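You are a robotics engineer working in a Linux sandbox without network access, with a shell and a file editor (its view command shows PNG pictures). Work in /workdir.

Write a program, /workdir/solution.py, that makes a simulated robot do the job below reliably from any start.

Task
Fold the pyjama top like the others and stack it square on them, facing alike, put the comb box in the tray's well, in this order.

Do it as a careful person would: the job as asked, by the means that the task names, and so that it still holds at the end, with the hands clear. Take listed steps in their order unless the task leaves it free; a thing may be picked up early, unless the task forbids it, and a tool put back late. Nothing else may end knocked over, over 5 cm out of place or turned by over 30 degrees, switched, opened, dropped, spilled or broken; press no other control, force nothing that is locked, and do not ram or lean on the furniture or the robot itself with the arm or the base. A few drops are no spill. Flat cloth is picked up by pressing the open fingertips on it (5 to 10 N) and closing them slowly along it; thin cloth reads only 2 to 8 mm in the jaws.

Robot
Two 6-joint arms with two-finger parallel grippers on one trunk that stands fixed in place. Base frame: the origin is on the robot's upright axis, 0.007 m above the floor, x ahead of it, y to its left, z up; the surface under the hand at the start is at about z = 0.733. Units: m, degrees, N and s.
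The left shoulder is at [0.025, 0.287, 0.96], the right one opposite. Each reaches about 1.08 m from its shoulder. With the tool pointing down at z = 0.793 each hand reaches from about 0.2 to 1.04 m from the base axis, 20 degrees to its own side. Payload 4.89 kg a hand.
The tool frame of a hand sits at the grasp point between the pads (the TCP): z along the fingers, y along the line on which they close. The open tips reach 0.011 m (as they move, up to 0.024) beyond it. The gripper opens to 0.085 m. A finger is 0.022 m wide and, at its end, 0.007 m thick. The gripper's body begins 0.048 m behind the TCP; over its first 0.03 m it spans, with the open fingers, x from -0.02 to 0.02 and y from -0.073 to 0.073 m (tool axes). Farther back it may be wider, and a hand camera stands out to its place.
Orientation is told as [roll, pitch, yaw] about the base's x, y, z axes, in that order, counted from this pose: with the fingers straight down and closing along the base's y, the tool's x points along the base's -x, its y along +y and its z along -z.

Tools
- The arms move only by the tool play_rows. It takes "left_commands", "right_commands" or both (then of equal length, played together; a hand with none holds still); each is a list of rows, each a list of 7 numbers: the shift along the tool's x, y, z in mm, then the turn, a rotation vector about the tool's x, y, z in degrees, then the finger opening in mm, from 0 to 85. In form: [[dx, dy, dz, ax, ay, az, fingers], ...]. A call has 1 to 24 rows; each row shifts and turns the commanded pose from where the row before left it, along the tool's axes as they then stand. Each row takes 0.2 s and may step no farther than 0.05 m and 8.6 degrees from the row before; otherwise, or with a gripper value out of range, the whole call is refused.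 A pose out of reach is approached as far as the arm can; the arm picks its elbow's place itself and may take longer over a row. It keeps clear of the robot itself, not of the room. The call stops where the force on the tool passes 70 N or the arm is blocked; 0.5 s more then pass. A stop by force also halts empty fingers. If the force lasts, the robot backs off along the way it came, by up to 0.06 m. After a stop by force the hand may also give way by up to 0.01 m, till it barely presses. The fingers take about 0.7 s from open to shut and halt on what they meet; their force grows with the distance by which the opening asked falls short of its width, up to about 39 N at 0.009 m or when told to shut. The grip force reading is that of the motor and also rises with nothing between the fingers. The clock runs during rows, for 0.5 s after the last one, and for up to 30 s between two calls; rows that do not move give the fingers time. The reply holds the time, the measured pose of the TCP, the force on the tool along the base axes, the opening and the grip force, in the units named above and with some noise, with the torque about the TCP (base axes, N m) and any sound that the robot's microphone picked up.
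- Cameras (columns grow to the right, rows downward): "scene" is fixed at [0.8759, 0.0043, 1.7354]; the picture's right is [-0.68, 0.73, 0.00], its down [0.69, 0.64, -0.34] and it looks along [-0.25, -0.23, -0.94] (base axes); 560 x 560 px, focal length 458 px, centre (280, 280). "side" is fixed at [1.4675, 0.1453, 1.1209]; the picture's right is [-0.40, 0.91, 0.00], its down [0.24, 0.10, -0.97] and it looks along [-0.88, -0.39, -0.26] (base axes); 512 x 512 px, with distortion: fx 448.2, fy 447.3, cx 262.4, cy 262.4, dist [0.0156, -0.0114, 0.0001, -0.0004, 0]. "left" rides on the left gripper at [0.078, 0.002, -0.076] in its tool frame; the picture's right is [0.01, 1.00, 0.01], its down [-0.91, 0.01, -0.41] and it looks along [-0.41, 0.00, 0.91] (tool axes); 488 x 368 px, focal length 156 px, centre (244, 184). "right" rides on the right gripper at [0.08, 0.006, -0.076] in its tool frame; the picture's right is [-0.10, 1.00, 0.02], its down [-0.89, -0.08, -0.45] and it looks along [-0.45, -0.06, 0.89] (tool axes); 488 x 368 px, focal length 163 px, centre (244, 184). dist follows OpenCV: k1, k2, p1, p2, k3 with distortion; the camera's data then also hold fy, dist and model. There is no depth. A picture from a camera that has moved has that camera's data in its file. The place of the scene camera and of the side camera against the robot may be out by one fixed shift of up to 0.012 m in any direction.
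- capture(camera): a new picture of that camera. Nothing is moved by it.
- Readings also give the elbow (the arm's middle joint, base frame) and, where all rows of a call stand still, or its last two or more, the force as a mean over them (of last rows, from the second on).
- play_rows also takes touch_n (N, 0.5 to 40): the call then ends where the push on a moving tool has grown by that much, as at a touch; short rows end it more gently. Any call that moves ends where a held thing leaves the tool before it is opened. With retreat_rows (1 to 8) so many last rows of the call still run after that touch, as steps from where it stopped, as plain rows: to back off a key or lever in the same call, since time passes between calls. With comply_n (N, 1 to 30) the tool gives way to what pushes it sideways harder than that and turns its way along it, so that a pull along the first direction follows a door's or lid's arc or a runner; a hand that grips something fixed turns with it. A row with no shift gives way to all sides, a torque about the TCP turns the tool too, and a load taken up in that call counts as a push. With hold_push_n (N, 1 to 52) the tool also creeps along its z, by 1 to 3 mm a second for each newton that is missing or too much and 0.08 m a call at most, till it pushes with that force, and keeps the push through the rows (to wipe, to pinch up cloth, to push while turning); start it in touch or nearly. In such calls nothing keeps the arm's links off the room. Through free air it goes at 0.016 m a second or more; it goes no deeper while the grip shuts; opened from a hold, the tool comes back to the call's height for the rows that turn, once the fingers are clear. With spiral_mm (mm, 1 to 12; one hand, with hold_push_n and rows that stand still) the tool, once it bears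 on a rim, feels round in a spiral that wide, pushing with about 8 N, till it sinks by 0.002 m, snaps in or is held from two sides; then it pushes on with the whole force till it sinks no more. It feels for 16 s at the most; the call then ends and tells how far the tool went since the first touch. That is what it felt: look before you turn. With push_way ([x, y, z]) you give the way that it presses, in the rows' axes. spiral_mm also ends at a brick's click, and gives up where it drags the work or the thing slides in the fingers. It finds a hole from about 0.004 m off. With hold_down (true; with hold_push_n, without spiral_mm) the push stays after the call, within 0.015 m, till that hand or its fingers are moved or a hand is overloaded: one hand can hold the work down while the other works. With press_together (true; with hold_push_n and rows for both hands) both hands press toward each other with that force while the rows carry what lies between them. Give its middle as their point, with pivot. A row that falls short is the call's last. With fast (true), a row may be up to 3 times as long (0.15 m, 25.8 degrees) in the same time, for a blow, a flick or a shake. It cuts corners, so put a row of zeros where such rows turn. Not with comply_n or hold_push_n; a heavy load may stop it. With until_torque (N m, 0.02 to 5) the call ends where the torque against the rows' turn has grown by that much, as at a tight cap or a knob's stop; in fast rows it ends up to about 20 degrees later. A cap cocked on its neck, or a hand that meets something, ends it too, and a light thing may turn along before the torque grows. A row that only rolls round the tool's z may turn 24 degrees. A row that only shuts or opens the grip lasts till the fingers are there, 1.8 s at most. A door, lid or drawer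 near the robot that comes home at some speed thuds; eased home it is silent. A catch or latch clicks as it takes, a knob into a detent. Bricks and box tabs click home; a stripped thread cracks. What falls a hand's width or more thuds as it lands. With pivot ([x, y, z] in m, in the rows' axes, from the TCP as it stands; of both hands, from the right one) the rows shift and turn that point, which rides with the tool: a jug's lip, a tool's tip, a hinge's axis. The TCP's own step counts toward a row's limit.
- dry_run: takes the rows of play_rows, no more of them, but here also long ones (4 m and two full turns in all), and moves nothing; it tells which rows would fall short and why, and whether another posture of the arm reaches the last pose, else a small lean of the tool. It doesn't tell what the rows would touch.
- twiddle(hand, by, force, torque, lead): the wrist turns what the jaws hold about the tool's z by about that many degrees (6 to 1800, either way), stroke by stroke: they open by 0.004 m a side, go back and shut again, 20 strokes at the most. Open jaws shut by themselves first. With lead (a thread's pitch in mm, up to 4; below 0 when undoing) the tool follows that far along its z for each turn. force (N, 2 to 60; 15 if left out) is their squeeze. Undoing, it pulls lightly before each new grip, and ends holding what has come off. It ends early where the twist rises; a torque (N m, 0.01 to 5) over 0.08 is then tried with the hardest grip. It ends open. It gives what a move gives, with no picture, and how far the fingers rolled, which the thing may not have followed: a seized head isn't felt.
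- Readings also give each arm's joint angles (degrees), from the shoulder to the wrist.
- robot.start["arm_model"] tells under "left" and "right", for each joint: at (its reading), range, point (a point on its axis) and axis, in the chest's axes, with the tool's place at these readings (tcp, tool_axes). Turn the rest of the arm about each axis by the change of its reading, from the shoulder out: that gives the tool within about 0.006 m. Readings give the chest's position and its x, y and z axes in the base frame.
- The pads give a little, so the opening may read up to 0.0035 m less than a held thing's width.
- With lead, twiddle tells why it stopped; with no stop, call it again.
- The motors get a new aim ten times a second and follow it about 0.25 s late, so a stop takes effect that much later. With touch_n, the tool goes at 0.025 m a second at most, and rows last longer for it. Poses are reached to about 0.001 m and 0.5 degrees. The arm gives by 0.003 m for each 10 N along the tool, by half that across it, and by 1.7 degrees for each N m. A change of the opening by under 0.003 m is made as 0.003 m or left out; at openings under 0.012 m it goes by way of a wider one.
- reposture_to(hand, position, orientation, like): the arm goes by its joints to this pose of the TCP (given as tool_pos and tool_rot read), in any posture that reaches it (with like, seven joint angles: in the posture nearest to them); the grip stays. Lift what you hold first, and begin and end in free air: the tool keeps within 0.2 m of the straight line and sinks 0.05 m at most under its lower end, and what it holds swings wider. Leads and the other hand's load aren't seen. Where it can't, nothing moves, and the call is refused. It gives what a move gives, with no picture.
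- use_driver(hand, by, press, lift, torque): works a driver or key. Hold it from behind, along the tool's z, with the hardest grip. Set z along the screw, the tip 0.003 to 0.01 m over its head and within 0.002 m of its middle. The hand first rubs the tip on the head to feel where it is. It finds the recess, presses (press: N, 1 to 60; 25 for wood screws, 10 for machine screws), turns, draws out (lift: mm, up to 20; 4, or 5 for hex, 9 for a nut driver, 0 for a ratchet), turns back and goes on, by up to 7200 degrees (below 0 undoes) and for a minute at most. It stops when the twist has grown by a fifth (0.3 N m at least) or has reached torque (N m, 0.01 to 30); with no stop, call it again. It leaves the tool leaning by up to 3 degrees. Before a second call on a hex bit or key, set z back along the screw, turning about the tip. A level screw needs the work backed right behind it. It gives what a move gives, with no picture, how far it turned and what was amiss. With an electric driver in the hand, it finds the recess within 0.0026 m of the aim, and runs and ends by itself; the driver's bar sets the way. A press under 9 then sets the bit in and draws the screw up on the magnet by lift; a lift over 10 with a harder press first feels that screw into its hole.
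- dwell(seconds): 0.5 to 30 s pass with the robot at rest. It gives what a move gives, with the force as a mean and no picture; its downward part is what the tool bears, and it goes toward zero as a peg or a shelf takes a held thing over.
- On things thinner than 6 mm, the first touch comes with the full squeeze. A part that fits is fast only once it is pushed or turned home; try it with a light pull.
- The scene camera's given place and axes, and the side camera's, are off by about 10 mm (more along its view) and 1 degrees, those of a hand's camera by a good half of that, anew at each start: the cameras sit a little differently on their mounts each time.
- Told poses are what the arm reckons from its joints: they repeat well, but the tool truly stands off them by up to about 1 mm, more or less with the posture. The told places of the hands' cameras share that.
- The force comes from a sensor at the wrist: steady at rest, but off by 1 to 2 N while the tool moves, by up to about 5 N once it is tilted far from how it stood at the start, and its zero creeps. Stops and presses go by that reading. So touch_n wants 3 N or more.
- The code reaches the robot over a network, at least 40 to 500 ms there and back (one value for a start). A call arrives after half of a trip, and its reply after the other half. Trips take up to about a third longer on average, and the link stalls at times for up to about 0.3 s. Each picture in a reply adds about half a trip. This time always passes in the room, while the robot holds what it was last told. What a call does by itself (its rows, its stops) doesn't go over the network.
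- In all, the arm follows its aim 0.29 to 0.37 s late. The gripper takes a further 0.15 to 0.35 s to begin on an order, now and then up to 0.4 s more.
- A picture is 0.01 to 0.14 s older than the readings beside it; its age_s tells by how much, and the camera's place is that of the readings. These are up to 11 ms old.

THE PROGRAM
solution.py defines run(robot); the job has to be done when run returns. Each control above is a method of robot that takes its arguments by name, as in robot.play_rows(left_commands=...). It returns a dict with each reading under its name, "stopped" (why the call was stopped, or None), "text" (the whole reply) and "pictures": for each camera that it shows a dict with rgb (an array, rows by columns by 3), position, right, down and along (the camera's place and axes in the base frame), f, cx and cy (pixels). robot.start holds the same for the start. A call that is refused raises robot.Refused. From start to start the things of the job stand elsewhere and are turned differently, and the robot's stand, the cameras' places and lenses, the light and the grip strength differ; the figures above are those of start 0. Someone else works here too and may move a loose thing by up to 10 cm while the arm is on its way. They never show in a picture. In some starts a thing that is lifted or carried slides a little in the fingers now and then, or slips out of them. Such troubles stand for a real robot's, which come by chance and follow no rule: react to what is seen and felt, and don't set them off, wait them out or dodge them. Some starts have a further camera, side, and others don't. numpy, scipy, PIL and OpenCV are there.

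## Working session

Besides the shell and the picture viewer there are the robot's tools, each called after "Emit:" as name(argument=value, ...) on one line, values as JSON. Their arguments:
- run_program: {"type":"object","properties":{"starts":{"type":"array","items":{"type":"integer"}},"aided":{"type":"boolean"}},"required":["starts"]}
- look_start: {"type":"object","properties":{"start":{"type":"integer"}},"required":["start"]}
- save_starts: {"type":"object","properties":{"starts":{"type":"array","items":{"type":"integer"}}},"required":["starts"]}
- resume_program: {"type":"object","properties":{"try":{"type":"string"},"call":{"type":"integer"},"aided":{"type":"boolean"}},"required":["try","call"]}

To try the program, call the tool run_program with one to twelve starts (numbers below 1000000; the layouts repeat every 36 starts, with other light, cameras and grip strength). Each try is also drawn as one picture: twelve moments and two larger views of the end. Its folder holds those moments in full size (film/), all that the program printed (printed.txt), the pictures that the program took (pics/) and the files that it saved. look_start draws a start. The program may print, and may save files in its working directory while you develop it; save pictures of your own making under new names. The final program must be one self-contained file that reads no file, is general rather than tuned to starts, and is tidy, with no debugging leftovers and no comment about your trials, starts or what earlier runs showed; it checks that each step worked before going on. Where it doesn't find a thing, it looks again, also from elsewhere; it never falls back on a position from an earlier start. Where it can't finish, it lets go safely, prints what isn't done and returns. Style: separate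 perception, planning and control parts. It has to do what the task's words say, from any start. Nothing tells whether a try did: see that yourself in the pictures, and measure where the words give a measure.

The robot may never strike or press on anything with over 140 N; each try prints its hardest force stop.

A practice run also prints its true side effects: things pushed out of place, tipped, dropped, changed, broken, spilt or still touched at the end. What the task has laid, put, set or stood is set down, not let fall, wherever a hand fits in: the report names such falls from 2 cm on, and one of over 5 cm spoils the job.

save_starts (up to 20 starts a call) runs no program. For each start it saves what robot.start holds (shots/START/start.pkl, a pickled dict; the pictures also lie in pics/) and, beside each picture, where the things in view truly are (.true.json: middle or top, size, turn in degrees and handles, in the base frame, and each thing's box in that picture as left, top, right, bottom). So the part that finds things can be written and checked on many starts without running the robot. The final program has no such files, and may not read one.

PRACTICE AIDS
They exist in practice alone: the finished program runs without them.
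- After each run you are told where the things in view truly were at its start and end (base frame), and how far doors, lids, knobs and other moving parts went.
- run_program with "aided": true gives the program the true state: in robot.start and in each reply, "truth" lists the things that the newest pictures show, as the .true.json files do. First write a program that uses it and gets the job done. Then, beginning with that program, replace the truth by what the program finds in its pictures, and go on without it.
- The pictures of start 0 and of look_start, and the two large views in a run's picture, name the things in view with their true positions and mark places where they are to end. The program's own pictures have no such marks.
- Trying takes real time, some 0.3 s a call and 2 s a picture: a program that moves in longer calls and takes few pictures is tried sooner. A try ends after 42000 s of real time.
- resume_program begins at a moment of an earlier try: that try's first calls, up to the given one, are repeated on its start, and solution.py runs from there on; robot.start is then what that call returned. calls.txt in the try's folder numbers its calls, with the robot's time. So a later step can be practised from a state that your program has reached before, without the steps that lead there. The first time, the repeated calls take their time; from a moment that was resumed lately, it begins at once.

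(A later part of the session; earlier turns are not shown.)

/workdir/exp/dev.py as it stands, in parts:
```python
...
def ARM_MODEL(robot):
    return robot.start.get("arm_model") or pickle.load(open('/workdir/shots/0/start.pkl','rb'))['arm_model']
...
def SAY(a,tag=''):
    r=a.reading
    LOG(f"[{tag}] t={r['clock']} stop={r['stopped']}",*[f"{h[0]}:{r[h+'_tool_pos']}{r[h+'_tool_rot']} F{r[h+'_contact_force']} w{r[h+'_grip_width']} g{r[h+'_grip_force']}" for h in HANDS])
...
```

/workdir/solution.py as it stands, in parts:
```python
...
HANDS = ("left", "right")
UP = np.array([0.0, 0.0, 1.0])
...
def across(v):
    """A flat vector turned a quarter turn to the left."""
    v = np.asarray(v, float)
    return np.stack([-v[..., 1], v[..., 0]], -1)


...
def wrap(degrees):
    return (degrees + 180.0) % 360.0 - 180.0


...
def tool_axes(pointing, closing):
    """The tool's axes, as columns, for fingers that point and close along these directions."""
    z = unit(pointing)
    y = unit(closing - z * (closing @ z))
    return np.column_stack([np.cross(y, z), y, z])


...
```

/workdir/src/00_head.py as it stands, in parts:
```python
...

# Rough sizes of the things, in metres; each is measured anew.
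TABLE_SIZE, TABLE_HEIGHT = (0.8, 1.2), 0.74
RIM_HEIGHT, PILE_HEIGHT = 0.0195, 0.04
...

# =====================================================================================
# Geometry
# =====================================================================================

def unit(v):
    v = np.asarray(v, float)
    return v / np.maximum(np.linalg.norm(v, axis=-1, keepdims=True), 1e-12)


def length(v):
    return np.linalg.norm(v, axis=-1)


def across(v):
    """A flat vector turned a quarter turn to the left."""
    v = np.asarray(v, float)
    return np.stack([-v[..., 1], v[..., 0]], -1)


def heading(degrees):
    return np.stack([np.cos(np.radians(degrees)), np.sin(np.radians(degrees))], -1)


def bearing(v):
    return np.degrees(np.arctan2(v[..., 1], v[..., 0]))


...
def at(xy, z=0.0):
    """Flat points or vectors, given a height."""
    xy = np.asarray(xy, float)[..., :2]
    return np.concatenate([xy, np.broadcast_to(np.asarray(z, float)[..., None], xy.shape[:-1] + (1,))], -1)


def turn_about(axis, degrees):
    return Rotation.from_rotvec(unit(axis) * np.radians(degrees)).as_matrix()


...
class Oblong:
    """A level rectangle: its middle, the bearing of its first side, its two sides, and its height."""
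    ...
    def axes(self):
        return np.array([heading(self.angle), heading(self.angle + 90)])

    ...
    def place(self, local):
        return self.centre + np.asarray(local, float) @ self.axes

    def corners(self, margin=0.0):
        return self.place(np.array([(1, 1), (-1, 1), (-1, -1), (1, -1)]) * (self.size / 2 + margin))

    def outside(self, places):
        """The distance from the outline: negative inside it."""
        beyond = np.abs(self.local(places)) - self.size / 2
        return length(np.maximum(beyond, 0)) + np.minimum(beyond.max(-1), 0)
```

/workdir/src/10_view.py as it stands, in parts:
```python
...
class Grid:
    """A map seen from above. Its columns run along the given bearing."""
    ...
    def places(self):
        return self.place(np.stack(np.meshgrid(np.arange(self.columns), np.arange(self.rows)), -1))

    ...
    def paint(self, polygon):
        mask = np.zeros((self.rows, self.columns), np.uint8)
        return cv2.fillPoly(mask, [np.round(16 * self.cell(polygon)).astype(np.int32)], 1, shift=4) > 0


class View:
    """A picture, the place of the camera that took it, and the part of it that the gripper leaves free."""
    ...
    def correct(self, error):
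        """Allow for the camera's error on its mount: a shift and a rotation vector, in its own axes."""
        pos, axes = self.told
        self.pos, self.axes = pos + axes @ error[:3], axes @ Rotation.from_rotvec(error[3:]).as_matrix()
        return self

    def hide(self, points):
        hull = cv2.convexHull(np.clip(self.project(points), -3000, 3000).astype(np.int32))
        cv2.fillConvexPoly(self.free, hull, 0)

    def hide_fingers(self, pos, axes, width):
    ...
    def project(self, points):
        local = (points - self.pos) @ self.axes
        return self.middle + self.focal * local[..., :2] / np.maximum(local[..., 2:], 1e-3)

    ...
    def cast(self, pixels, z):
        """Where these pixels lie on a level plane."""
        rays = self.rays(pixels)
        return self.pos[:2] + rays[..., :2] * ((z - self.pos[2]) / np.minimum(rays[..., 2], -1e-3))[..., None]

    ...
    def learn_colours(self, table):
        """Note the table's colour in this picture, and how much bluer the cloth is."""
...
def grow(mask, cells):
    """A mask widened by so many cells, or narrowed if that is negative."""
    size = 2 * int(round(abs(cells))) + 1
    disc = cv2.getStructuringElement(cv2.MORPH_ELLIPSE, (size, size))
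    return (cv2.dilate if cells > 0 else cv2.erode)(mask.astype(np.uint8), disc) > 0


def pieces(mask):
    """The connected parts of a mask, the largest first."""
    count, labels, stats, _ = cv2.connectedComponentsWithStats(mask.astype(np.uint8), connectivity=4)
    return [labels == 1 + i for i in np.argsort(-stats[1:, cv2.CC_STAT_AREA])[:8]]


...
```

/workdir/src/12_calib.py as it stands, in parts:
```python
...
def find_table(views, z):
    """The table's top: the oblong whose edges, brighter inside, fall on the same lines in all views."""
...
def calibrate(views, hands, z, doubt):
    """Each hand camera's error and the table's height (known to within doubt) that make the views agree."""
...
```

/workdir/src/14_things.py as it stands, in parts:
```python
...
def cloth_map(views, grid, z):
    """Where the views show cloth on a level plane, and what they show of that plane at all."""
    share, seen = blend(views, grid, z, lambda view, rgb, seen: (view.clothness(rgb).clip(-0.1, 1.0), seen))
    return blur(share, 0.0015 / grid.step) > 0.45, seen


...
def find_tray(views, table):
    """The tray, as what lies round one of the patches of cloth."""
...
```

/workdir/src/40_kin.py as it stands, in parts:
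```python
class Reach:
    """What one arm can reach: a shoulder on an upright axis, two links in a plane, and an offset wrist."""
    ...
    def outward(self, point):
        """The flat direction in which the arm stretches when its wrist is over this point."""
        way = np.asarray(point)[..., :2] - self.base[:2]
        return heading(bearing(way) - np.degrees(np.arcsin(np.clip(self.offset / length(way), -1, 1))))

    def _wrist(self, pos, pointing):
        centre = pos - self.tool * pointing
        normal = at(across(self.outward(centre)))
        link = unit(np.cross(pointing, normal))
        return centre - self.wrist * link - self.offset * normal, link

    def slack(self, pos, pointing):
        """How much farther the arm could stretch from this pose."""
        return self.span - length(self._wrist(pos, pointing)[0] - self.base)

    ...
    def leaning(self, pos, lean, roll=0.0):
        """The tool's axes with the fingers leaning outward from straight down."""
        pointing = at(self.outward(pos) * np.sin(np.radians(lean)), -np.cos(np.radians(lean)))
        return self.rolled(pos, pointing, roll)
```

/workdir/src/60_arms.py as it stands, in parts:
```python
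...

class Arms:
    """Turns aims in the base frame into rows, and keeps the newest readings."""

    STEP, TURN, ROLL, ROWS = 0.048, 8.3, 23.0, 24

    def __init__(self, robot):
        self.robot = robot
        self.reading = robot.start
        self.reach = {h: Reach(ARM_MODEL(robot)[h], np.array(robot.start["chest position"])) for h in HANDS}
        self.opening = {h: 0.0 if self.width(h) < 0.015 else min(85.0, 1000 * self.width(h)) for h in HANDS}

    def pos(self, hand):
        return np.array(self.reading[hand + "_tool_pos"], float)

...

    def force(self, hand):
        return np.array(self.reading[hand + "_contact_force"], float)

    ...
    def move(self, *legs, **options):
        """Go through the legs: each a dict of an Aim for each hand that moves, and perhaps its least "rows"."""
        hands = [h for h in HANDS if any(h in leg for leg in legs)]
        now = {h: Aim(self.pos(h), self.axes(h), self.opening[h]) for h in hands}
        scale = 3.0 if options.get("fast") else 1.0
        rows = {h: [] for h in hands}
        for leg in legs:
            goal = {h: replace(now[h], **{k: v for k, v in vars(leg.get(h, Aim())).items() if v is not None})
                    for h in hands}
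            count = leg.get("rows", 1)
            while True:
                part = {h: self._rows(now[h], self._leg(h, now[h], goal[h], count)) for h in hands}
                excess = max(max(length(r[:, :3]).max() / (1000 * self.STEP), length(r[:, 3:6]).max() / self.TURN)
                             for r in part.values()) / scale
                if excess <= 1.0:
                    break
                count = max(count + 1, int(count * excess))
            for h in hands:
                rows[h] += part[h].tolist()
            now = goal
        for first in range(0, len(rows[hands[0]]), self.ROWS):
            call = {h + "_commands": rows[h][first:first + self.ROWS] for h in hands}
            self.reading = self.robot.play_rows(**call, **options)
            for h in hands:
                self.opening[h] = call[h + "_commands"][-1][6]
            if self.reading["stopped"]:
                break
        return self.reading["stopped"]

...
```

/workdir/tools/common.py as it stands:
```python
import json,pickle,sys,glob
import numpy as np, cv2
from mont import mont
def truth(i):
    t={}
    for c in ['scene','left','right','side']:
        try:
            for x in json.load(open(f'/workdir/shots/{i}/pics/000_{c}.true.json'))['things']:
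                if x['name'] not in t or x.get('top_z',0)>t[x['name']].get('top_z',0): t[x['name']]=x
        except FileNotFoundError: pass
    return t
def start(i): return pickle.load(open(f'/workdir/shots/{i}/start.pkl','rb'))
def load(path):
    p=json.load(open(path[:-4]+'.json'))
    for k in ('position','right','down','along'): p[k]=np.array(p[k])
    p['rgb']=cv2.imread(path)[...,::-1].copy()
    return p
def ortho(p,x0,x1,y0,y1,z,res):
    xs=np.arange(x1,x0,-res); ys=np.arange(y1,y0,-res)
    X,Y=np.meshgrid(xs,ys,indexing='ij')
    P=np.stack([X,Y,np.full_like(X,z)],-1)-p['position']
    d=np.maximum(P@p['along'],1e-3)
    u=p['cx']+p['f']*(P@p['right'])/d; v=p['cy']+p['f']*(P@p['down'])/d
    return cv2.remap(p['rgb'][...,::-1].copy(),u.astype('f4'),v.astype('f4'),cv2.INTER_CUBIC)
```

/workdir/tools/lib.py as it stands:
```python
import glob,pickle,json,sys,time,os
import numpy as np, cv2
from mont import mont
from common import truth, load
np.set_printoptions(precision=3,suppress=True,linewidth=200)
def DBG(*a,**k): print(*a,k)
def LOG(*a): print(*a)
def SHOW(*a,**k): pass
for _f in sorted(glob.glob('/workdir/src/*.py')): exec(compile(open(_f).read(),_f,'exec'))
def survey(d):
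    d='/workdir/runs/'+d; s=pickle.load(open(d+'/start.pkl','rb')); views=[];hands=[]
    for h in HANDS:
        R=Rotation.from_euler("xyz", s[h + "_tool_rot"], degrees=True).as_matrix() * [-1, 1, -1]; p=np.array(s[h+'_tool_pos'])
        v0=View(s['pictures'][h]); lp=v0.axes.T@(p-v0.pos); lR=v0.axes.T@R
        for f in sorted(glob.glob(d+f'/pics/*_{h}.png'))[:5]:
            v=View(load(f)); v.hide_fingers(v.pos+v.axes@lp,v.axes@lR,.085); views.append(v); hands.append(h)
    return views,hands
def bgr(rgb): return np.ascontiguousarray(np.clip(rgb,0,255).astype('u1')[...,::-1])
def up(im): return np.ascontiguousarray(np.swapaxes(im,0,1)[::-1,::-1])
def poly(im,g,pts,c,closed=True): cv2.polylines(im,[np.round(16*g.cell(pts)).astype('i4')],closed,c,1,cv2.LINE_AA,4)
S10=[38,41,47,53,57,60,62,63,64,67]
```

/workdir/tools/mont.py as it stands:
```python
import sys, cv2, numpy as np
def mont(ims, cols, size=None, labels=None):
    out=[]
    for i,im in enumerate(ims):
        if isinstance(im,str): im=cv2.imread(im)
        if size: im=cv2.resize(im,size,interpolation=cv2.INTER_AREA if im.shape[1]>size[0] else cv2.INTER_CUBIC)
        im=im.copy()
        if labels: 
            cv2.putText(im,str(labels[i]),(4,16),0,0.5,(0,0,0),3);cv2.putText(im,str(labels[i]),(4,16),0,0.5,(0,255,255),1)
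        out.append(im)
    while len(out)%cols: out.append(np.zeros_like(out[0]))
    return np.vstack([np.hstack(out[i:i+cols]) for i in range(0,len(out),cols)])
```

```bash
cd /workdir; cat > src/20_cloth.py <<'E'


# =====================================================================================
# Perception: the pyjama top
# =====================================================================================

@dataclass
class Grip:
    """A spot on the cloth's outline, and the direction in which it points away from the cloth."""
    place: np.ndarray
    outward: np.ndarray
    sharpness: float = 0.0


class Shape:
    """The outline of the top as it lies."""

    def __init__(self, grid, mask):
        self.grid, self.mask = grid, mask
        self.places = grid.places()[mask]
        self.centre, self.area = self.places.mean(0), mask.sum() * grid.step ** 2
        self.depth = grid.step * (ndimage.distance_transform_edt(mask) - ndimage.distance_transform_edt(~mask)
                                  - mask + 0.5)
        contour = max(cv2.findContours(mask.astype(np.uint8), cv2.RETR_EXTERNAL, cv2.CHAIN_APPROX_NONE)[0], key=len)
        self.outline = grid.place(ndimage.gaussian_filter1d(contour[:, 0].astype(float), 1.0, axis=0, mode="wrap"))

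    def grip(self, place, sharpness=0.0):
        return Grip(place, unit(place - self.places[length(self.places - place) < 0.035].mean(0)), sharpness)

    def extreme(self, way, near=None, within=0.04):
        """The spot that lies farthest in a direction, perhaps only of those near a place."""
        outline = self.outline
        if near is not None:
            outline = outline[length(outline - near) < within + length(outline - near).min()]
        return self.grip(outline[np.argmax(outline @ way)])

    def tips(self):
        """The spots that stick out, the sharpest first: sharp is what leads in a wide range of directions."""
        leaders = self.outline[np.argmax(self.outline @ heading(np.arange(0, 360, 2)).T, axis=0)]
        tips = []
        while len(leaders):
            close = length(leaders[:, None] - leaders) < 0.014
            group = close[np.argmax(close.sum(1))]
            tips.append(self.grip(np.median(leaders[group], axis=0), 2.0 * group.sum()))
            leaders = leaders[~group]
        return [tip for tip in tips if tip.sharpness >= 16]


def find_top(views, table, tray):
    """The largest patch of cloth that is not the pile, and whether the views show all of it."""
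    grid = Grid(table.centre, table.size - 0.008, 0.002, table.angle)
    cloth, seen = cloth_map(views, grid, table.z + 0.003)
    for view in views:
        shadow = view.cast(view.project(at(tray.rim.corners(-0.012), table.z + 0.035)), table.z)
        outline = cv2.convexHull(np.vstack([shadow, tray.rim.corners()]).astype(np.float32))[:, 0]
        cloth &= ~grid.paint(outline)
    blobs = pieces(grow(grow(cloth, -2), 2))
    if not blobs or blobs[0].sum() * grid.step ** 2 < 0.008:
        return None, False
    mask = ndimage.binary_fill_holes(pieces(cloth & grow(blobs[0], 3))[0])
    return Shape(grid, mask), not (grow(mask, 3) & ~seen).any()
E
python3 - <<'E'
s=open('/workdir/src/40_kin.py').read()
if 'Planning' not in s:
    s='''

# =====================================================================================
# Planning: what the arms can reach
# =====================================================================================

@dataclass
class Aim:
    """Where a hand is to be; what is left out stays as it is. The opening is in mm."""
    pos: object = None
    axes: object = None
    opening: object = None

    @classmethod
    def tips_at(cls, point, axes, opening=None):
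        """The aim that brings the lowest edge of the fingertips to this point."""
        return cls(np.asarray(point) - cls(np.zeros(3), axes).tips, axes, opening)

    @property
    def tips(self):
        return self.pos + FINGERTIP * self.axes[:, 2] - 0.011 * np.clip(5 * self.axes[2, 0], -1, 1) * self.axes[:, 0]

    def shifted(self, shift, opening=None):
        return Aim(self.pos + shift, self.axes, opening)
'''+s+'''
    def yaw(self, aim):
        """The bearing of the tool's x axis, were its outward lean taken away."""
        return self.roll(aim.pos, aim.axes) + bearing(self.outward(aim.pos))

    def carrying(self, point, yaw, leans=range(0, 86, 5)):
        """The aim with the fingertips at this point, with the first of these leans that reaches it."""
        roll = np.clip(yaw - bearing(self.outward(point)), -self.ROLL_LIMIT, self.ROLL_LIMIT)
        aims = [Aim.tips_at(point, self.leaning(point, lean, roll)) for lean in leans]
        return max(aims, key=lambda aim: min(self.slack(aim.pos, aim.axes[:, 2]), 0.025))

    def body(self, aim, opening=0.03):
        """The middles and radii of balls that fill the hand, its camera and the forearm; the fingertips come first."""
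        half = opening / 2
        balls = np.array([(0, side * y, z, r) for y, z, r in ((half, 0.013, 0.011), (half + 0.002, -0.008, 0.012),
                                                             (half + 0.016, -0.035, 0.018), (0.046, -0.063, 0.022))
                          for side in (1, -1)] +
                         [(0, 0, -0.075, 0.028), (0, 0, -0.115, 0.042), (0, 0, -0.17, 0.045), (0, 0, -0.24, 0.06),
                          (0.078, 0, -0.088, 0.028)])
        wrist, link = self._wrist(aim.pos, aim.axes[:, 2])
        arm = [aim.pos - self.tool * aim.axes[:, 2] - self.wrist * link, wrist, 0.85 * wrist + 0.15 * self.base]
        return np.vstack([aim.pos + balls[:, :3] @ aim.axes.T, arm]), np.r_[balls[:, 3], 0.06, 0.06, 0.06]
'''
    open('/workdir/src/40_kin.py','w').write(s)
    s=open('/workdir/src/60_arms.py').read()
    s='''

# =====================================================================================
# Control: arms and cameras
# =====================================================================================

class Trouble(Exception):
    """A step that did not work."""


'''+s[s.index('class Arms'):].replace('ARM_MODEL(robot)[h]','robot.start["arm_model"][h]').replace('''    def force(self, hand):''','''    def pose(self, hand):
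        return Aim(self.pos(hand), self.axes(hand))

    def force(self, hand):''').replace('''            for h in hands:
                self.opening[h] = call''','''            SAY(self)
            for h in hands:
                self.opening[h] = call''')
    open('/workdir/src/60_arms.py','w').write(s)
    s=open('/workdir/src/00_head.py').read()
    s=s.replace('\n# Rough sizes','FINGERTIP = 0.024  # how far the shut fingers reach beyond the TCP\n\n# Rough sizes')
    open('/workdir/src/00_head.py','w').write(s)
E
cd tools; python3 - <<'E'
from lib import *
s=pickle.load(open('/workdir/shots/0/start.pkl','rb'))
r=Reach(s['arm_model']['right'],np.array(s['chest position']))
for z in (0,.03,.1,.2,.3,.4,.5,.6):
    row=[]
    for lean in (0,15,30,45,60,75,85,100):
        d=max([d for d in np.arange(.4,1.2,.005) if (a:=r.carrying(at(r.base[:2]+heading(40)*d,.74+z),40,[lean])) and r.slack(a.pos,a.axes[:,2])>.015]+[0]); row.append(d)
    print(z,np.array(row))
p=np.array([.7,0,.8]); 
for roll in (0,30): R=r.leaning(p,0,roll); print(bearing(R[:,0]),bearing(R[:,1]),bearing(r.outward(p)),r.yaw(Aim(p,R)))
print(r.leaning(p,30,0))
E
```

```text
0 [0.91  0.965 1.02  1.055 1.065 1.05  1.03  0.975]
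0.03 [0.905 0.96  1.02  1.055 1.07  1.06  1.04  0.985]
0.1 [0.895 0.955 1.015 1.06  1.08  1.075 1.06  1.015]
0.2 [0.87  0.935 1.    1.05  1.08  1.085 1.075 1.04 ]
0.3 [0.83  0.9   0.975 1.03  1.07  1.085 1.08  1.055]
0.4 [0.775 0.85  0.93  1.    1.045 1.07  1.07  1.055]
0.5 [0.7   0.78  0.87  0.95  1.01  1.045 1.05  1.04 ]
0.6 [0.59  0.68  0.785 0.88  0.955 1.    1.015 1.015]
-156.79875315955672 113.20124684044329 23.20124684044329 23.20124684044329
-126.79875315955671 143.2012468404433 23.20124684044329 53.20124684044328
[[-0.796 -0.394  0.46 ]
 [-0.341  0.919  0.197]
 [-0.5    0.    -0.866]]
```

```bash
cd /workdir; sed -i "s/\"\"\"The bearing of the tool's x axis, were its outward lean taken away.\"\"\"/\"\"\"The tool's yaw, were its outward lean taken away.\"\"\"/" src/40_kin.py
cat > src/42_room.py <<'E'


# =====================================================================================
# Planning: grips, and places to lay the cloth
# =====================================================================================

@dataclass
class Frame:
    """A place on the table for the cloth: its first axis runs along the bearing, the second to the left of it."""
    origin: np.ndarray
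    angle: float

    def place(self, local):
        return self.origin + np.asarray(local, float) @ heading(np.array([self.angle, self.angle + 90]))

    def local(self, places):
        return (np.asarray(places)[..., :2] - self.origin) @ heading(np.array([self.angle, self.angle + 90])).T


class Planner:
    """Chooses poses that the arms reach and that keep clear of the table, the tray and each other."""

    LOW_REACH, HIGH_REACH = 1.035, 1.065

    def __init__(self, reach, table, tray):
        self.reach, self.table, self.tray = reach, table, tray

    def room(self, places):
        """How far these places are from the table's edges and from the tray."""
        return np.minimum(-self.table.outside(places), self.tray.rim.outside(places))

    def distance(self, hand, places):
        return length(np.asarray(places)[..., :2] - self.reach[hand].base[:2])

    def clear(self, hand, aim, opening=0.03):
        """Whether the arm reaches this pose with no more than its fingertips on the table."""
        if self.reach[hand].slack(aim.pos, aim.axes[:, 2]) < 0.012:
            return False
        middles, radii = self.reach[hand].body(aim, opening)
        gaps = [np.hypot(np.maximum(thing.outside(middles), 0), np.maximum(middles[:, 2] - thing.z - 0.003, 0)) - radii
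                for thing in (self.tray.rim, self.tray.pile)]
        return min(np.min(gaps), np.min((middles[:, 2] - radii)[4:] - self.table.z)) > 0.003

    def apart(self, aims):
        """Whether the two arms keep clear of each other."""
        (one, r1), (other, r2) = (self.reach[hand].body(aims[hand]) for hand in HANDS)
        return np.min(length(one[:, None] - other) - r1[:, None] - r2) > 0.035

    def pinch(self, hand, grip, skew=90, opening=30):
        """The cost and the aim of the best pinch at a grip, closing at most skew off its direction; None if none."""
        if self.distance(hand, grip.place) > 1.07:
            return None
        reach, choices = self.reach[hand], []
        for off, lean in sorted(product(range(-skew, skew + 1, 15), range(-45, 46, 5)),
                                key=lambda choice: abs(choice[0]) + 1.5 * abs(choice[1])):
            closing = heading(bearing(grip.outward) + off)
            pointing = at(across(closing) * np.sin(np.radians(lean)), -np.cos(np.radians(lean)))
            spot = at(grip.place - 0.01 * grip.outward, self.table.z)
            for sign in (1, -1):
                aim = Aim.tips_at(spot, tool_axes(pointing, sign * at(closing)), opening)
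                roll = abs(reach.roll(aim.pos, aim.axes))
                if roll < reach.ROLL_LIMIT and self.clear(hand, aim, opening / 1000):
                    choices.append(((abs(off) + 1.5 * abs(lean) + 0.1 * roll) / 100, aim))
            if choices:
                return min(choices, key=lambda choice: choice[0])
        return None

    def pinch_one(self, grip, **options):
        """The aim for the hand that pinches this grip best; empty if neither can."""
        choices = [(choice[0], {hand: choice[1]}) for hand in HANDS if (choice := self.pinch(hand, grip, **options))]
        return min(choices, key=lambda choice: choice[0], default=(0, {}))[1]

    def pinch_two(self, left, right, **options):
        """The aims for both hands to pinch these grips at once; empty if they cannot."""
        choices = [self.pinch(hand, grip, **options) for hand, grip in zip(HANDS, (left, right))]
        if not all(choices) or abs(wrap(bearing(left.place - right.place) - 90)) > 100:
            return {}
        aims = {hand: choice[1] for hand, choice in zip(HANDS, choices)}
        return aims if self.apart(aims) else {}

    def lay(self, holds, outline, next_grips=(), angles=range(-90, 91, 5)):
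        """The cost and the frame of the best place to lay cloth that will trail along the frame's bearing.

        In that frame: holds is where each hand ends, outline what the cloth will cover, and next_grips are
        (hand, spot, reach) for the spots that are to be pinched afterward.
        """
        origins = Grid(self.table.centre, self.table.size, 0.015, self.table.angle).places().reshape(-1, 2)
        origins = origins[(self.room(origins) > 0.02) & (length(origins) < 1.15)][:, None]
        trail = np.array([np.max(outline, axis=0)[0] - 0.07, 0.0])
        choices = []
        for angle in angles:
            frame = Frame(origins, angle)
            margins = [self.room(frame.place(outline)) - 0.02]
            for hand, spot in holds.items():
                margins.append(self.room(frame.place([spot])) - 0.035)
                margins.append((self.LOW_REACH, self.HIGH_REACH) - self.distance(hand, frame.place([spot, spot + trail])))
            cost = np.exp(-np.hstack(margins).clip(-0.2) / 0.012).sum(1)
            for hand, spot, reach in next_grips:
                cost += np.logaddexp(0, (self.distance(hand, frame.place([spot]))[:, 0] - reach) / 0.03)
            choices.append((cost.min() + 0.1 * (angle / 90) ** 2, Frame(origins[np.argmin(cost), 0], angle)))
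        return min(choices, key=lambda choice: choice[0])

    def viewpoint(self, hand, place, distance, roll=0.0):
        """The aim that has a hand's camera look down on a place from this far, as steeply as reach allows."""
        reach, target = self.reach[hand], at(place, self.table.z)
        for lean in range(-10, 60, 5):
            axes = reach.leaning(target, lean, roll)
            aim = Aim(target - axes @ (0.078 - 0.17 * distance, 0, distance - 0.076), axes, 85)
            if reach.slack(aim.pos, axes[:, 2]) > 0.02:
                break
        return aim

    def rest(self, hand):
        """A pose out of the way, on the hand's own side."""
        reach = self.reach[hand]
        point = at(reach.base[:2] + (0.55, 0.0), self.table.z + 0.28)
        return Aim(point, reach.leaning(point, 10))
E
cat > src/62_eyes.py <<'E'


class Eyes:
    """Takes pictures with the hands' cameras, corrected for how these sit on their mounts."""

    SURVEY = ((0.46, 18, 0, 0.25), (0.30, 10, 100, 0.3), (0.30, 10, -100, 0.3), (0.22, 0, 0, 0.3))

    def __init__(self, arms):
        self.arms = arms
        self.errors = {hand: np.zeros(6) for hand in HANDS}
        self.table = None

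    def view(self, hand):
        view = View(self.arms.robot.capture(camera=hand)["pictures"][hand]).correct(self.errors[hand])
        view.hide_fingers(self.arms.pos(hand), self.arms.axes(hand), self.arms.width(hand))
        other = HANDS[hand == "left"]
        for middle, radius in zip(*self.arms.reach[other].body(self.arms.pose(other), self.arms.width(other))):
            if (middle - view.pos) @ view.axes[:, 2] > 0.08:
                view.hide(middle + (radius + 0.006) * np.array(list(product((-1, 1), repeat=3))))
        return view.learn_colours(self.table) if self.table else view

    def survey(self):
        """Look at the table from several sides, and learn the cameras' errors and the table's place from that."""
        views = [self.view(hand) for hand in HANDS]
        for distance, lean, roll, aside in self.SURVEY:
            leg = {}
            for hand, side in zip(HANDS, (1, -1)):
                target = np.array([0.8, side * aside, TABLE_HEIGHT])
                axes = self.arms.reach[hand].leaning(target, lean, roll)
                leg[hand] = Aim(target - distance * axes[:, 2], axes, 85)
            self.arms.move(leg, fast=True)
            views += [self.view(hand) for hand in HANDS]
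        self.errors, z = calibrate(views, HANDS * (len(views) // 2), TABLE_HEIGHT, 0.01)
        self.table = find_table(views, z)
        return [view.learn_colours(self.table) for view in views]
E
cat > src/64_skills.py <<'E'


# =====================================================================================
# Control: handling cloth
# =====================================================================================

class Hands:
    """The moves that cloth is handled with. Each raises Trouble where it does not work."""

    def __init__(self, arms, planner):
        self.arms, self.planner, self.z = arms, planner, planner.table.z

    def go(self, *legs, **options):
        stopped = self.arms.move(*legs, **options)
        if stopped:
            raise Trouble(stopped)

    def check_hold(self, hands):
        for hand in hands:
            if self.arms.width(hand) < 0.0004:
                raise Trouble(f"the {hand} hand holds no cloth")

    def carrying(self, hand, place, height, yaw):
        return self.arms.reach[hand].carrying(at(place, self.z + height), yaw,
                                              range(0, int(min(86, 36 + 400 * height)), 5))

    def approach(self, aims):
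        """Bring these hands over their aims, and any other out of the way."""
        leg = {hand: aims[hand].shifted(0.1 * UP, aims[hand].opening) if hand in aims else self.planner.rest(hand)
               for hand in HANDS}
        self.go(leg, fast=True)

    def pinch(self, aims):
        """Press the open fingertips on the cloth and close them along the table."""
        self.approach(aims)
        self.go({hand: aim.shifted(0.012 * UP) for hand, aim in aims.items()}, {**aims, "rows": 2})
        for hand, aim in aims.items():
            self.arms.move({hand: Aim(opening=0), "rows": 4}, {hand: Aim()},
                           hold_push_n=7, push_way=np.round(-aim.axes[2], 3).tolist())
        self.check_hold(aims)

    def release(self, hands):
        """Open a little and draw the fingers up out of the cloth."""
        poses = {hand: self.arms.pose(hand) for hand in hands}
        rise = lambda height, rows: {**{h: pose.shifted(height * UP, 26) for h, pose in poses.items()}, "rows": rows}
        self.go(rise(0.006, 3), rise(0.012, 2), rise(0.1, 2))

    def _held_at(self, frame, holds, turns, ahead, height):
        """The aims of hands that hold the cloth so far ahead of its place and so high over the table."""
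        return {hand: self.carrying(hand, frame.place(spot + np.array([ahead, 0.0])), height, turns[hand] + frame.angle)
                for hand, spot in holds.items()}

    def _lift(self, hands, height):
        return {hand: self.carrying(hand, self.arms.pose(hand).tips, height, self.arms.yaw(hand)) for hand in hands}

    def shake(self, hands):
        poses = {hand: self.arms.pose(hand) for hand in hands}
        self.go(*[{hand: pose.shifted(np.array(shift)) for hand, pose in poses.items()} for shift in SHAKE], fast=True)

    def lay(self, frame, holds, turns, depth):
        """Lower hanging cloth while drawing it back, so that it comes to lie along the frame's bearing."""
        path = ((depth - 0.08, depth - 0.05), (0.15, 0.11), (0.01, 0.035), (0.0, 0.015))
        self.go(*[self._held_at(frame, holds, turns, ahead, height) for ahead, height in path])
        self.check_hold(holds)
        self.release(holds)

    def trail(self, aims, frame):
        """Hang the top from one spot and lay it out at full length."""
        self.pinch(aims)
        holds = {hand: np.zeros(2) for hand in aims}
        turns = {hand: self.arms.yaw(hand) - frame.angle for hand in aims}
        self.go(self._lift(aims, 0.4), self._held_at(frame, holds, turns, 0.36, 0.58))
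        self.shake(aims)
        self.check_hold(aims)
        self.lay(frame, holds, turns, 0.46)

    def spread(self, aims, placing):
        """Hang the top taut between both hands and lay it out. For the width between the hands, placing tells the
        frame to lay it in and the depth that it hangs to. Gives that frame and that width."""
        self.pinch(aims)
        between = lambda: (self.arms.pose("left").tips - self.arms.pose("right").tips)[:2]
        holds = lambda width: {"left": np.array([0, width / 2]), "right": np.array([0, -width / 2])}
        turns = {hand: self.arms.yaw(hand) - wrap(bearing(between()) - 90) for hand in HANDS}
        width = length(between()) - 0.015
        frame, depth = placing(width)
        self.go(self._lift(HANDS, 0.25), self._held_at(frame, holds(width), turns, depth - 0.1, 0.5))
        self.check_hold(HANDS)
        sideways = at(heading(frame.angle + 90)) * max(0.48 - width, 0.01) / 2
        self.arms.move({"left": self.arms.pose("left").shifted(sideways),
                        "right": self.arms.pose("right").shifted(-sideways)}, touch_n=3.5)
        width = length(between()) - 0.012
        frame, depth = placing(width)
        LOG('width', width, frame)
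        self.go(self._held_at(frame, holds(width), turns, depth - 0.07, 0.5))
        self.shake(HANDS)
        self.check_hold(HANDS)
        self.lay(frame, holds(width), turns, depth)
        return frame, width
E
python3 - <<'E'
s=open('/workdir/src/60_arms.py').read()
s=s.replace('''    def force(self, hand):''','''    def yaw(self, hand):
        return self.reach[hand].yaw(self.pose(hand))

    def force(self, hand):''')
open('/workdir/src/60_arms.py','w').write(s)
E
cat > exp/dev.py <<'E'

import time, pickle, os, json
_T0=time.time(); _N=[0]
def START(): return int(os.getcwd().split('start')[-1].split('_')[0])
def LOG(*a):
    with open('log.txt','a') as f:
        with np.printoptions(precision=3,suppress=True,linewidth=200,legacy='1.25'): print(f'{time.time()-_T0:5.0f}',*[round(float(x),4) if isinstance(x,(float,np.floating)) else x for x in a],file=f)
def DBG(*a,**k): LOG('   ',*a,k)
def SAY(a):
    r=a.reading
    LOG(f"      #{a.robot.n} t={r['clock']} stop={r['stopped']}",'OUT OF REACH' if 'out of reach' in r['text'] else '',*[f"{h[0]}:{r[h+'_tool_pos']}{r[h+'_tool_rot']} F{r[h+'_contact_force']} w{r[h+'_grip_width']} g{r[h+'_grip_force']}" for h in HANDS])
def _plain(x):
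    if isinstance(x,View): return ('View',{**x.__dict__,'rgb':x.rgb.astype('u1')})
    if isinstance(x,(list,tuple)): return [_plain(y) for y in x]
    if isinstance(x,dict): return {k:_plain(v) for k,v in x.items()}
    if hasattr(x,'__dict__'): return (type(x).__name__,_plain(x.__dict__))
    return x
def KEEP(tag,**k):
    _N[0]+=1; k['truth']=Spy.me.truth; k['call']=Spy.me.n; LOG('keep',_N[0],tag,'open',[x.get('lies_open') for x in Spy.me.truth or [] if x['name']=='blue pyjama top'])
    pickle.dump(_plain(k),open(f'k{_N[0]:02d}_{tag}.pkl','wb'))
class Spy:
    def __init__(s,r): s.r=r; s.n=0; s.start=r.start; s.Refused=r.Refused; s.truth=None; Spy.me=s
    def __getattr__(s,name):
        def f(**k):
            s.n+=1; x=getattr(s.r,name)(**k)
            if name=='capture': s.truth=x.get('truth')
            return x
        return f
E
cat > exp/e9.py <<'E'

SHAKE=[(0,0,-.09),(0,0,0)]*2 if START()%2 else [(-.09,0,-.02),(0,0,0)]*2
def run(robot):
    robot=Spy(robot)
    arms=Arms(robot); eyes=Eyes(arms); views=eyes.survey(); table=eyes.table
    tray=find_tray(views,table); P=Planner(arms.reach,table,tray); H=Hands(arms,P)
    KEEP('survey',views=views,table=table,tray=tray,errors=eyes.errors)
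    def look(c,**k):
        vs=[]
        for i in range(2):
            H.go({'left':P.viewpoint('left',c,.45+.08*i),'right':P.rest('right')},fast=True); vs.append(eyes.view('left'))
            s,whole=find_top(vs,table,tray)
            if whole: break
            c=s.centre
        LOG('area',s.area); KEEP('look',views=vs,**k); return s
    s=look(find_top(views,table,tray)[0].centre)
    rope=[(0,0),(.25,.09),(.25,-.09),(.4,.07),(.4,-.07),(.47,0)]
    fr=P.lay({'left':np.zeros(2)},rope,[('left',(.46,0),.85)],range(-180,180,10))[1]; LOG(fr)
    aim=next(a for t in s.tips() if P.room(t.place)>.015 and (a:=P.pinch('left',t)))[1]
    H.trail({'left':aim},fr); s=look(fr.place((.23,0)),frame=fr)
    g=s.extreme(heading(fr.angle))
    fr=P.lay({'left':np.zeros(2)},rope,[('right',(.46,0),.85),('right',(.36,0),.9)],range(-180,180,10))[1]; LOG(fr)
    H.trail({'left':P.pinch('left',g)[1]},fr); s=look(fr.place((.23,0)),frame=fr)
    pairs=[(s.extreme(-heading(fr.angle)),s.extreme(heading(fr.angle)))]
    def placing(w):
        d=.3 if w>.37 else .4
        out=[(0,w/2),(0,-w/2),(d/2,.2),(d/2,-.2),(d,.15),(d,-.15)]
        return P.lay({'left':np.array([0,w/2]),'right':np.array([0,-w/2])},out,[('right',(d-.02,-.1),.97)])[1],d
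    for it in range(4):
        aims=next((a for p in pairs for q in (p,p[::-1]) if (a:=P.pinch_two(*q))),None)
        if not aims: LOG('no pair',pairs); return
        try: fr,w=H.spread(aims,placing)
        except Trouble as e: LOG('trouble',e); return
        s=look(fr.place((.15,0)),frame=fr,width=w)
        ends=[s.extreme(heading(fr.angle+k*110),fr.place((0,k*w/2))) for k in (1,-1)]
        far=sorted((t for t in s.tips()),key=lambda t:-fr.local(t.place)[0])
        T=far[0]; pairs=[(T,t) for t in far[1:] if .22<length(t.place-T.place)<.32 and fr.local(t.place)[0]>fr.local(T.place)[0]-.07]
        pairs+=[(T,e) for e in sorted(ends,key=lambda e:-length(e.place-T.place))]
E
cat > mk.sh <<'E'
#!/bin/bash
# dev build: mk.sh [experiment]
cd /workdir; cat src/*.py exp/dev.py $1 > solution.py; python3 -m py_compile solution.py && wc -l solution.py
E
chmod +x mk.sh; ./mk.sh exp/e9.py
cd tools; cat > c4.py <<'E'
from lib import *
C=pickle.load(open('cal.pkl','rb'))
s=pickle.load(open('/workdir/shots/0/start.pkl','rb'))
reach={h:Reach(s['arm_model'][h],np.array(s['chest position'])) for h in HANDS}
for n in (38,41,57,62,64):
    views,hands=survey(f'010_start{n}'); e,z,tab=C[n]; tab=Oblong(**tab)
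    for v,h in zip(views,hands): v.correct(e[h]).learn_colours(tab)
    tr=find_tray(views,tab); P=Planner(reach,tab,tr); t=time.time()
    s,whole=find_top(views,tab,tr); print(n,s.centre,s.area,whole,[(t.place,t.sharpness) for t in s.tips()][:2],time.time()-t)
    rope=[(0,0),(.25,.09),(.25,-.09),(.4,.07),(.4,-.07),(.47,0)]
    t=time.time();print(P.lay({'left':np.zeros(2)},rope,[('left',(.46,0),.85)],range(-180,180,10)),P.lay({'left':np.zeros(2)},rope,[('right',(.46,0),.85),('right',(.36,0),.9)],range(-180,180,10)))
    for w,d in((.45,.3),(.28,.4)):
        out=[(0,w/2),(0,-w/2),(d/2,.2),(d/2,-.2),(d,.15),(d,-.15)]
        print(P.lay({'left':np.array([0,w/2]),'right':np.array([0,-w/2])},out,[('right',(d-.02,-.1),.97)]))
    print(time.time()-t); t=time.time(); print([ (c:=P.pinch(h,s.tips()[0])) and c[0] for h in HANDS],time.time()-t, P.viewpoint('left',s.centre,.45).pos)
E
python3 c4.py | grep -v '^{'
```

```text
1008 solution.py
38 [0.796 0.1  ] 0.030836 True [(array([0.693, 0.184]), np.float64(82.0)), (array([0.896, 0.143]), np.float64(58.0))] 0.4071333408355713
(np.float64(0.22826807436170624), Frame(origin=array([0.971, 0.05 ]), angle=110)) (np.float64(0.6090213035385561), Frame(origin=array([0.937, 0.376]), angle=-120))
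(np.float64(1.5249279075327355), Frame(origin=array([ 0.713, -0.118]), angle=-25))
(np.float64(1.04712940270043), Frame(origin=array([0.882, 0.324]), angle=-90))
0.5202295780181885
[np.float64(0.06662090808363932), np.float64(0.023050722941756505)] 0.013555765151977539 [0.797 0.099 1.105]
41 [ 0.748 -0.1  ] 0.025339999999999998 True [(array([ 0.764, -0.   ]), np.float64(76.0)), (array([ 0.636, -0.153]), np.float64(60.0))] 0.4884161949157715
(np.float64(0.1636876770102723), Frame(origin=array([ 0.792, -0.182]), angle=90)) (np.float64(0.17740273582236266), Frame(origin=array([0.756, 0.272]), angle=-90))
(np.float64(0.23190900499843653), Frame(origin=array([0.721, 0.049]), angle=-25))
(np.float64(0.8678527550115831), Frame(origin=array([0.844, 0.252]), angle=-90))
0.7348413467407227
[np.float64(0.030345229803016814), np.float64(0.012379671674323064)] 0.01841425895690918 [ 0.692 -0.071  1.109]
57 [0.843 0.063] 0.03288 True [(array([0.974, 0.038]), np.float64(62.0)), (array([0.769, 0.15 ]), np.float64(60.0))] 0.42642688751220703
(np.float64(0.1900672500618073), Frame(origin=array([0.73 , 0.037]), angle=80)) (np.float64(0.5087350684730036), Frame(origin=array([0.969, 0.372]), angle=-130))
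(np.float64(0.6980194860657063), Frame(origin=array([ 0.677, -0.141]), angle=0))
(np.float64(0.606762707290861), Frame(origin=array([0.806, 0.424]), angle=-75))
0.6268315315246582
[np.float64(0.8918514209672753), np.float64(0.8168478609922849)] 0.09867072105407715 [0.782 0.08  1.111]
62 [0.829 0.141] 0.031372 True [(array([0.95 , 0.079]), np.float64(80.0)), (array([0.858, 0.244]), np.float64(52.0))] 0.3765990734100342
(np.float64(0.10117091190882735), Frame(origin=array([0.698, 0.056]), angle=80)) (np.float64(0.4311586085397053), Frame(origin=array([0.828, 0.444]), angle=-110))
(np.float64(0.5713818002246722), Frame(origin=array([0.829, 0.429]), angle=-85))
(np.float64(0.34164993531118093), Frame(origin=array([0.752, 0.453]), angle=-70))
0.5533819198608398
[np.float64(0.37522556812770813), None] 0.12430238723754883 [0.799 0.146 1.107]
64 [0.758 0.271] 0.027308 True [(array([0.761, 0.389]), np.float64(50.0)), (array([0.654, 0.23 ]), np.float64(50.0))] 0.37581849098205566
(np.float64(0.07508859737895164), Frame(origin=array([0.53 , 0.619]), angle=-60)) (np.float64(0.74312867728298), Frame(origin=array([0.654, 0.558]), angle=-90))
(np.float64(0.21979115372644464), Frame(origin=array([0.771, 0.464]), angle=-80))
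(np.float64(0.34609365765277), Frame(origin=array([0.702, 0.493]), angle=-70))
0.6528580188751221
[np.float64(0.04393092460039868), None] 0.015797138214111328 [0.792 0.27  1.105]
```

```bash
cd /workdir; python3 - <<'E'
s=open('src/42_room.py').read()
s=s.replace('''    def __init__(self, reach, table, tray):
        self.reach, self.table, self.tray = reach, table, tray
''','''    def __init__(self, reach, table, tray, box=None):
        self.reach, self.table, self.tray, self.box = reach, table, tray, box

    def things(self):
        return [thing for thing in (self.tray.rim, self.tray.pile, self.box) if thing]
''').replace('''edges and from the tray."""
        return np.minimum(-self.table.outside(places), self.tray.rim.outside(places))''','''edges and from the things on it."""
        return np.min([-self.table.outside(places)] + [thing.outside(places) for thing in self.things()], axis=0)''')
s=s.replace("for thing in (self.tray.rim, self.tray.pile)]","for thing in self.things()]")
s=s.replace('''        choices = []
        for angle in angles:''','''        outline, choices = dotted(outline, 0.08), []
        for angle in angles:''')
open('src/42_room.py','w').write(s)
s=open('src/00_head.py').read()
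s=s.replace('def turn_about','''def dotted(polygon, spacing):
    """Points along a closed polygon, no farther apart than this."""
    polygon = np.asarray(polygon, float)
    return np.vstack([np.linspace(a, b, int(np.ceil(length(b - a) / spacing)), endpoint=False)
                      for a, b in zip(polygon, np.roll(polygon, -1, axis=0))])


def turn_about''')
open('src/00_head.py','w').write(s)
E
./mk.sh exp/e9.py; cd tools; python3 c4.py | grep '^(np.*Frame' | sed 's/np.float64//g'
```

```text
1018 solution.py
((0.23124036700461842), Frame(origin=array([0.971, 0.05 ]), angle=110)) ((0.6330370755609451), Frame(origin=array([0.937, 0.376]), angle=-120))
((3.067613086316013), Frame(origin=array([0.778, 0.251]), angle=-25))
((5.646769300144391), Frame(origin=array([0.851, 0.406]), angle=-80))
((0.16515437890326787), Frame(origin=array([ 0.792, -0.182]), angle=90)) ((0.18029474194824174), Frame(origin=array([0.756, 0.272]), angle=-90))
((0.23829720909216492), Frame(origin=array([0.721, 0.049]), angle=-25))
((0.8771399237537553), Frame(origin=array([0.844, 0.252]), angle=-90))
((0.19618900472125658), Frame(origin=array([0.73 , 0.037]), angle=80)) ((0.5343122499161854), Frame(origin=array([0.969, 0.372]), angle=-130))
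((2.3183459840486544), Frame(origin=array([0.693, 0.234]), angle=-10))
((0.6725079593708455), Frame(origin=array([0.806, 0.424]), angle=-75))
((0.10415045947406155), Frame(origin=array([0.698, 0.056]), angle=80)) ((0.44178807343692256), Frame(origin=array([0.843, 0.446]), angle=-110))
((0.5785568224365633), Frame(origin=array([0.829, 0.429]), angle=-85))
((0.49169094932573765), Frame(origin=array([0.751, 0.467]), angle=-70))
((0.07575580489141598), Frame(origin=array([0.53 , 0.619]), angle=-60)) ((0.7637644787105635), Frame(origin=array([0.669, 0.561]), angle=-90))
((0.2999236881353627), Frame(origin=array([0.768, 0.478]), angle=-80))
((0.7885024931968729), Frame(origin=array([0.64 , 0.554]), angle=-60))
```

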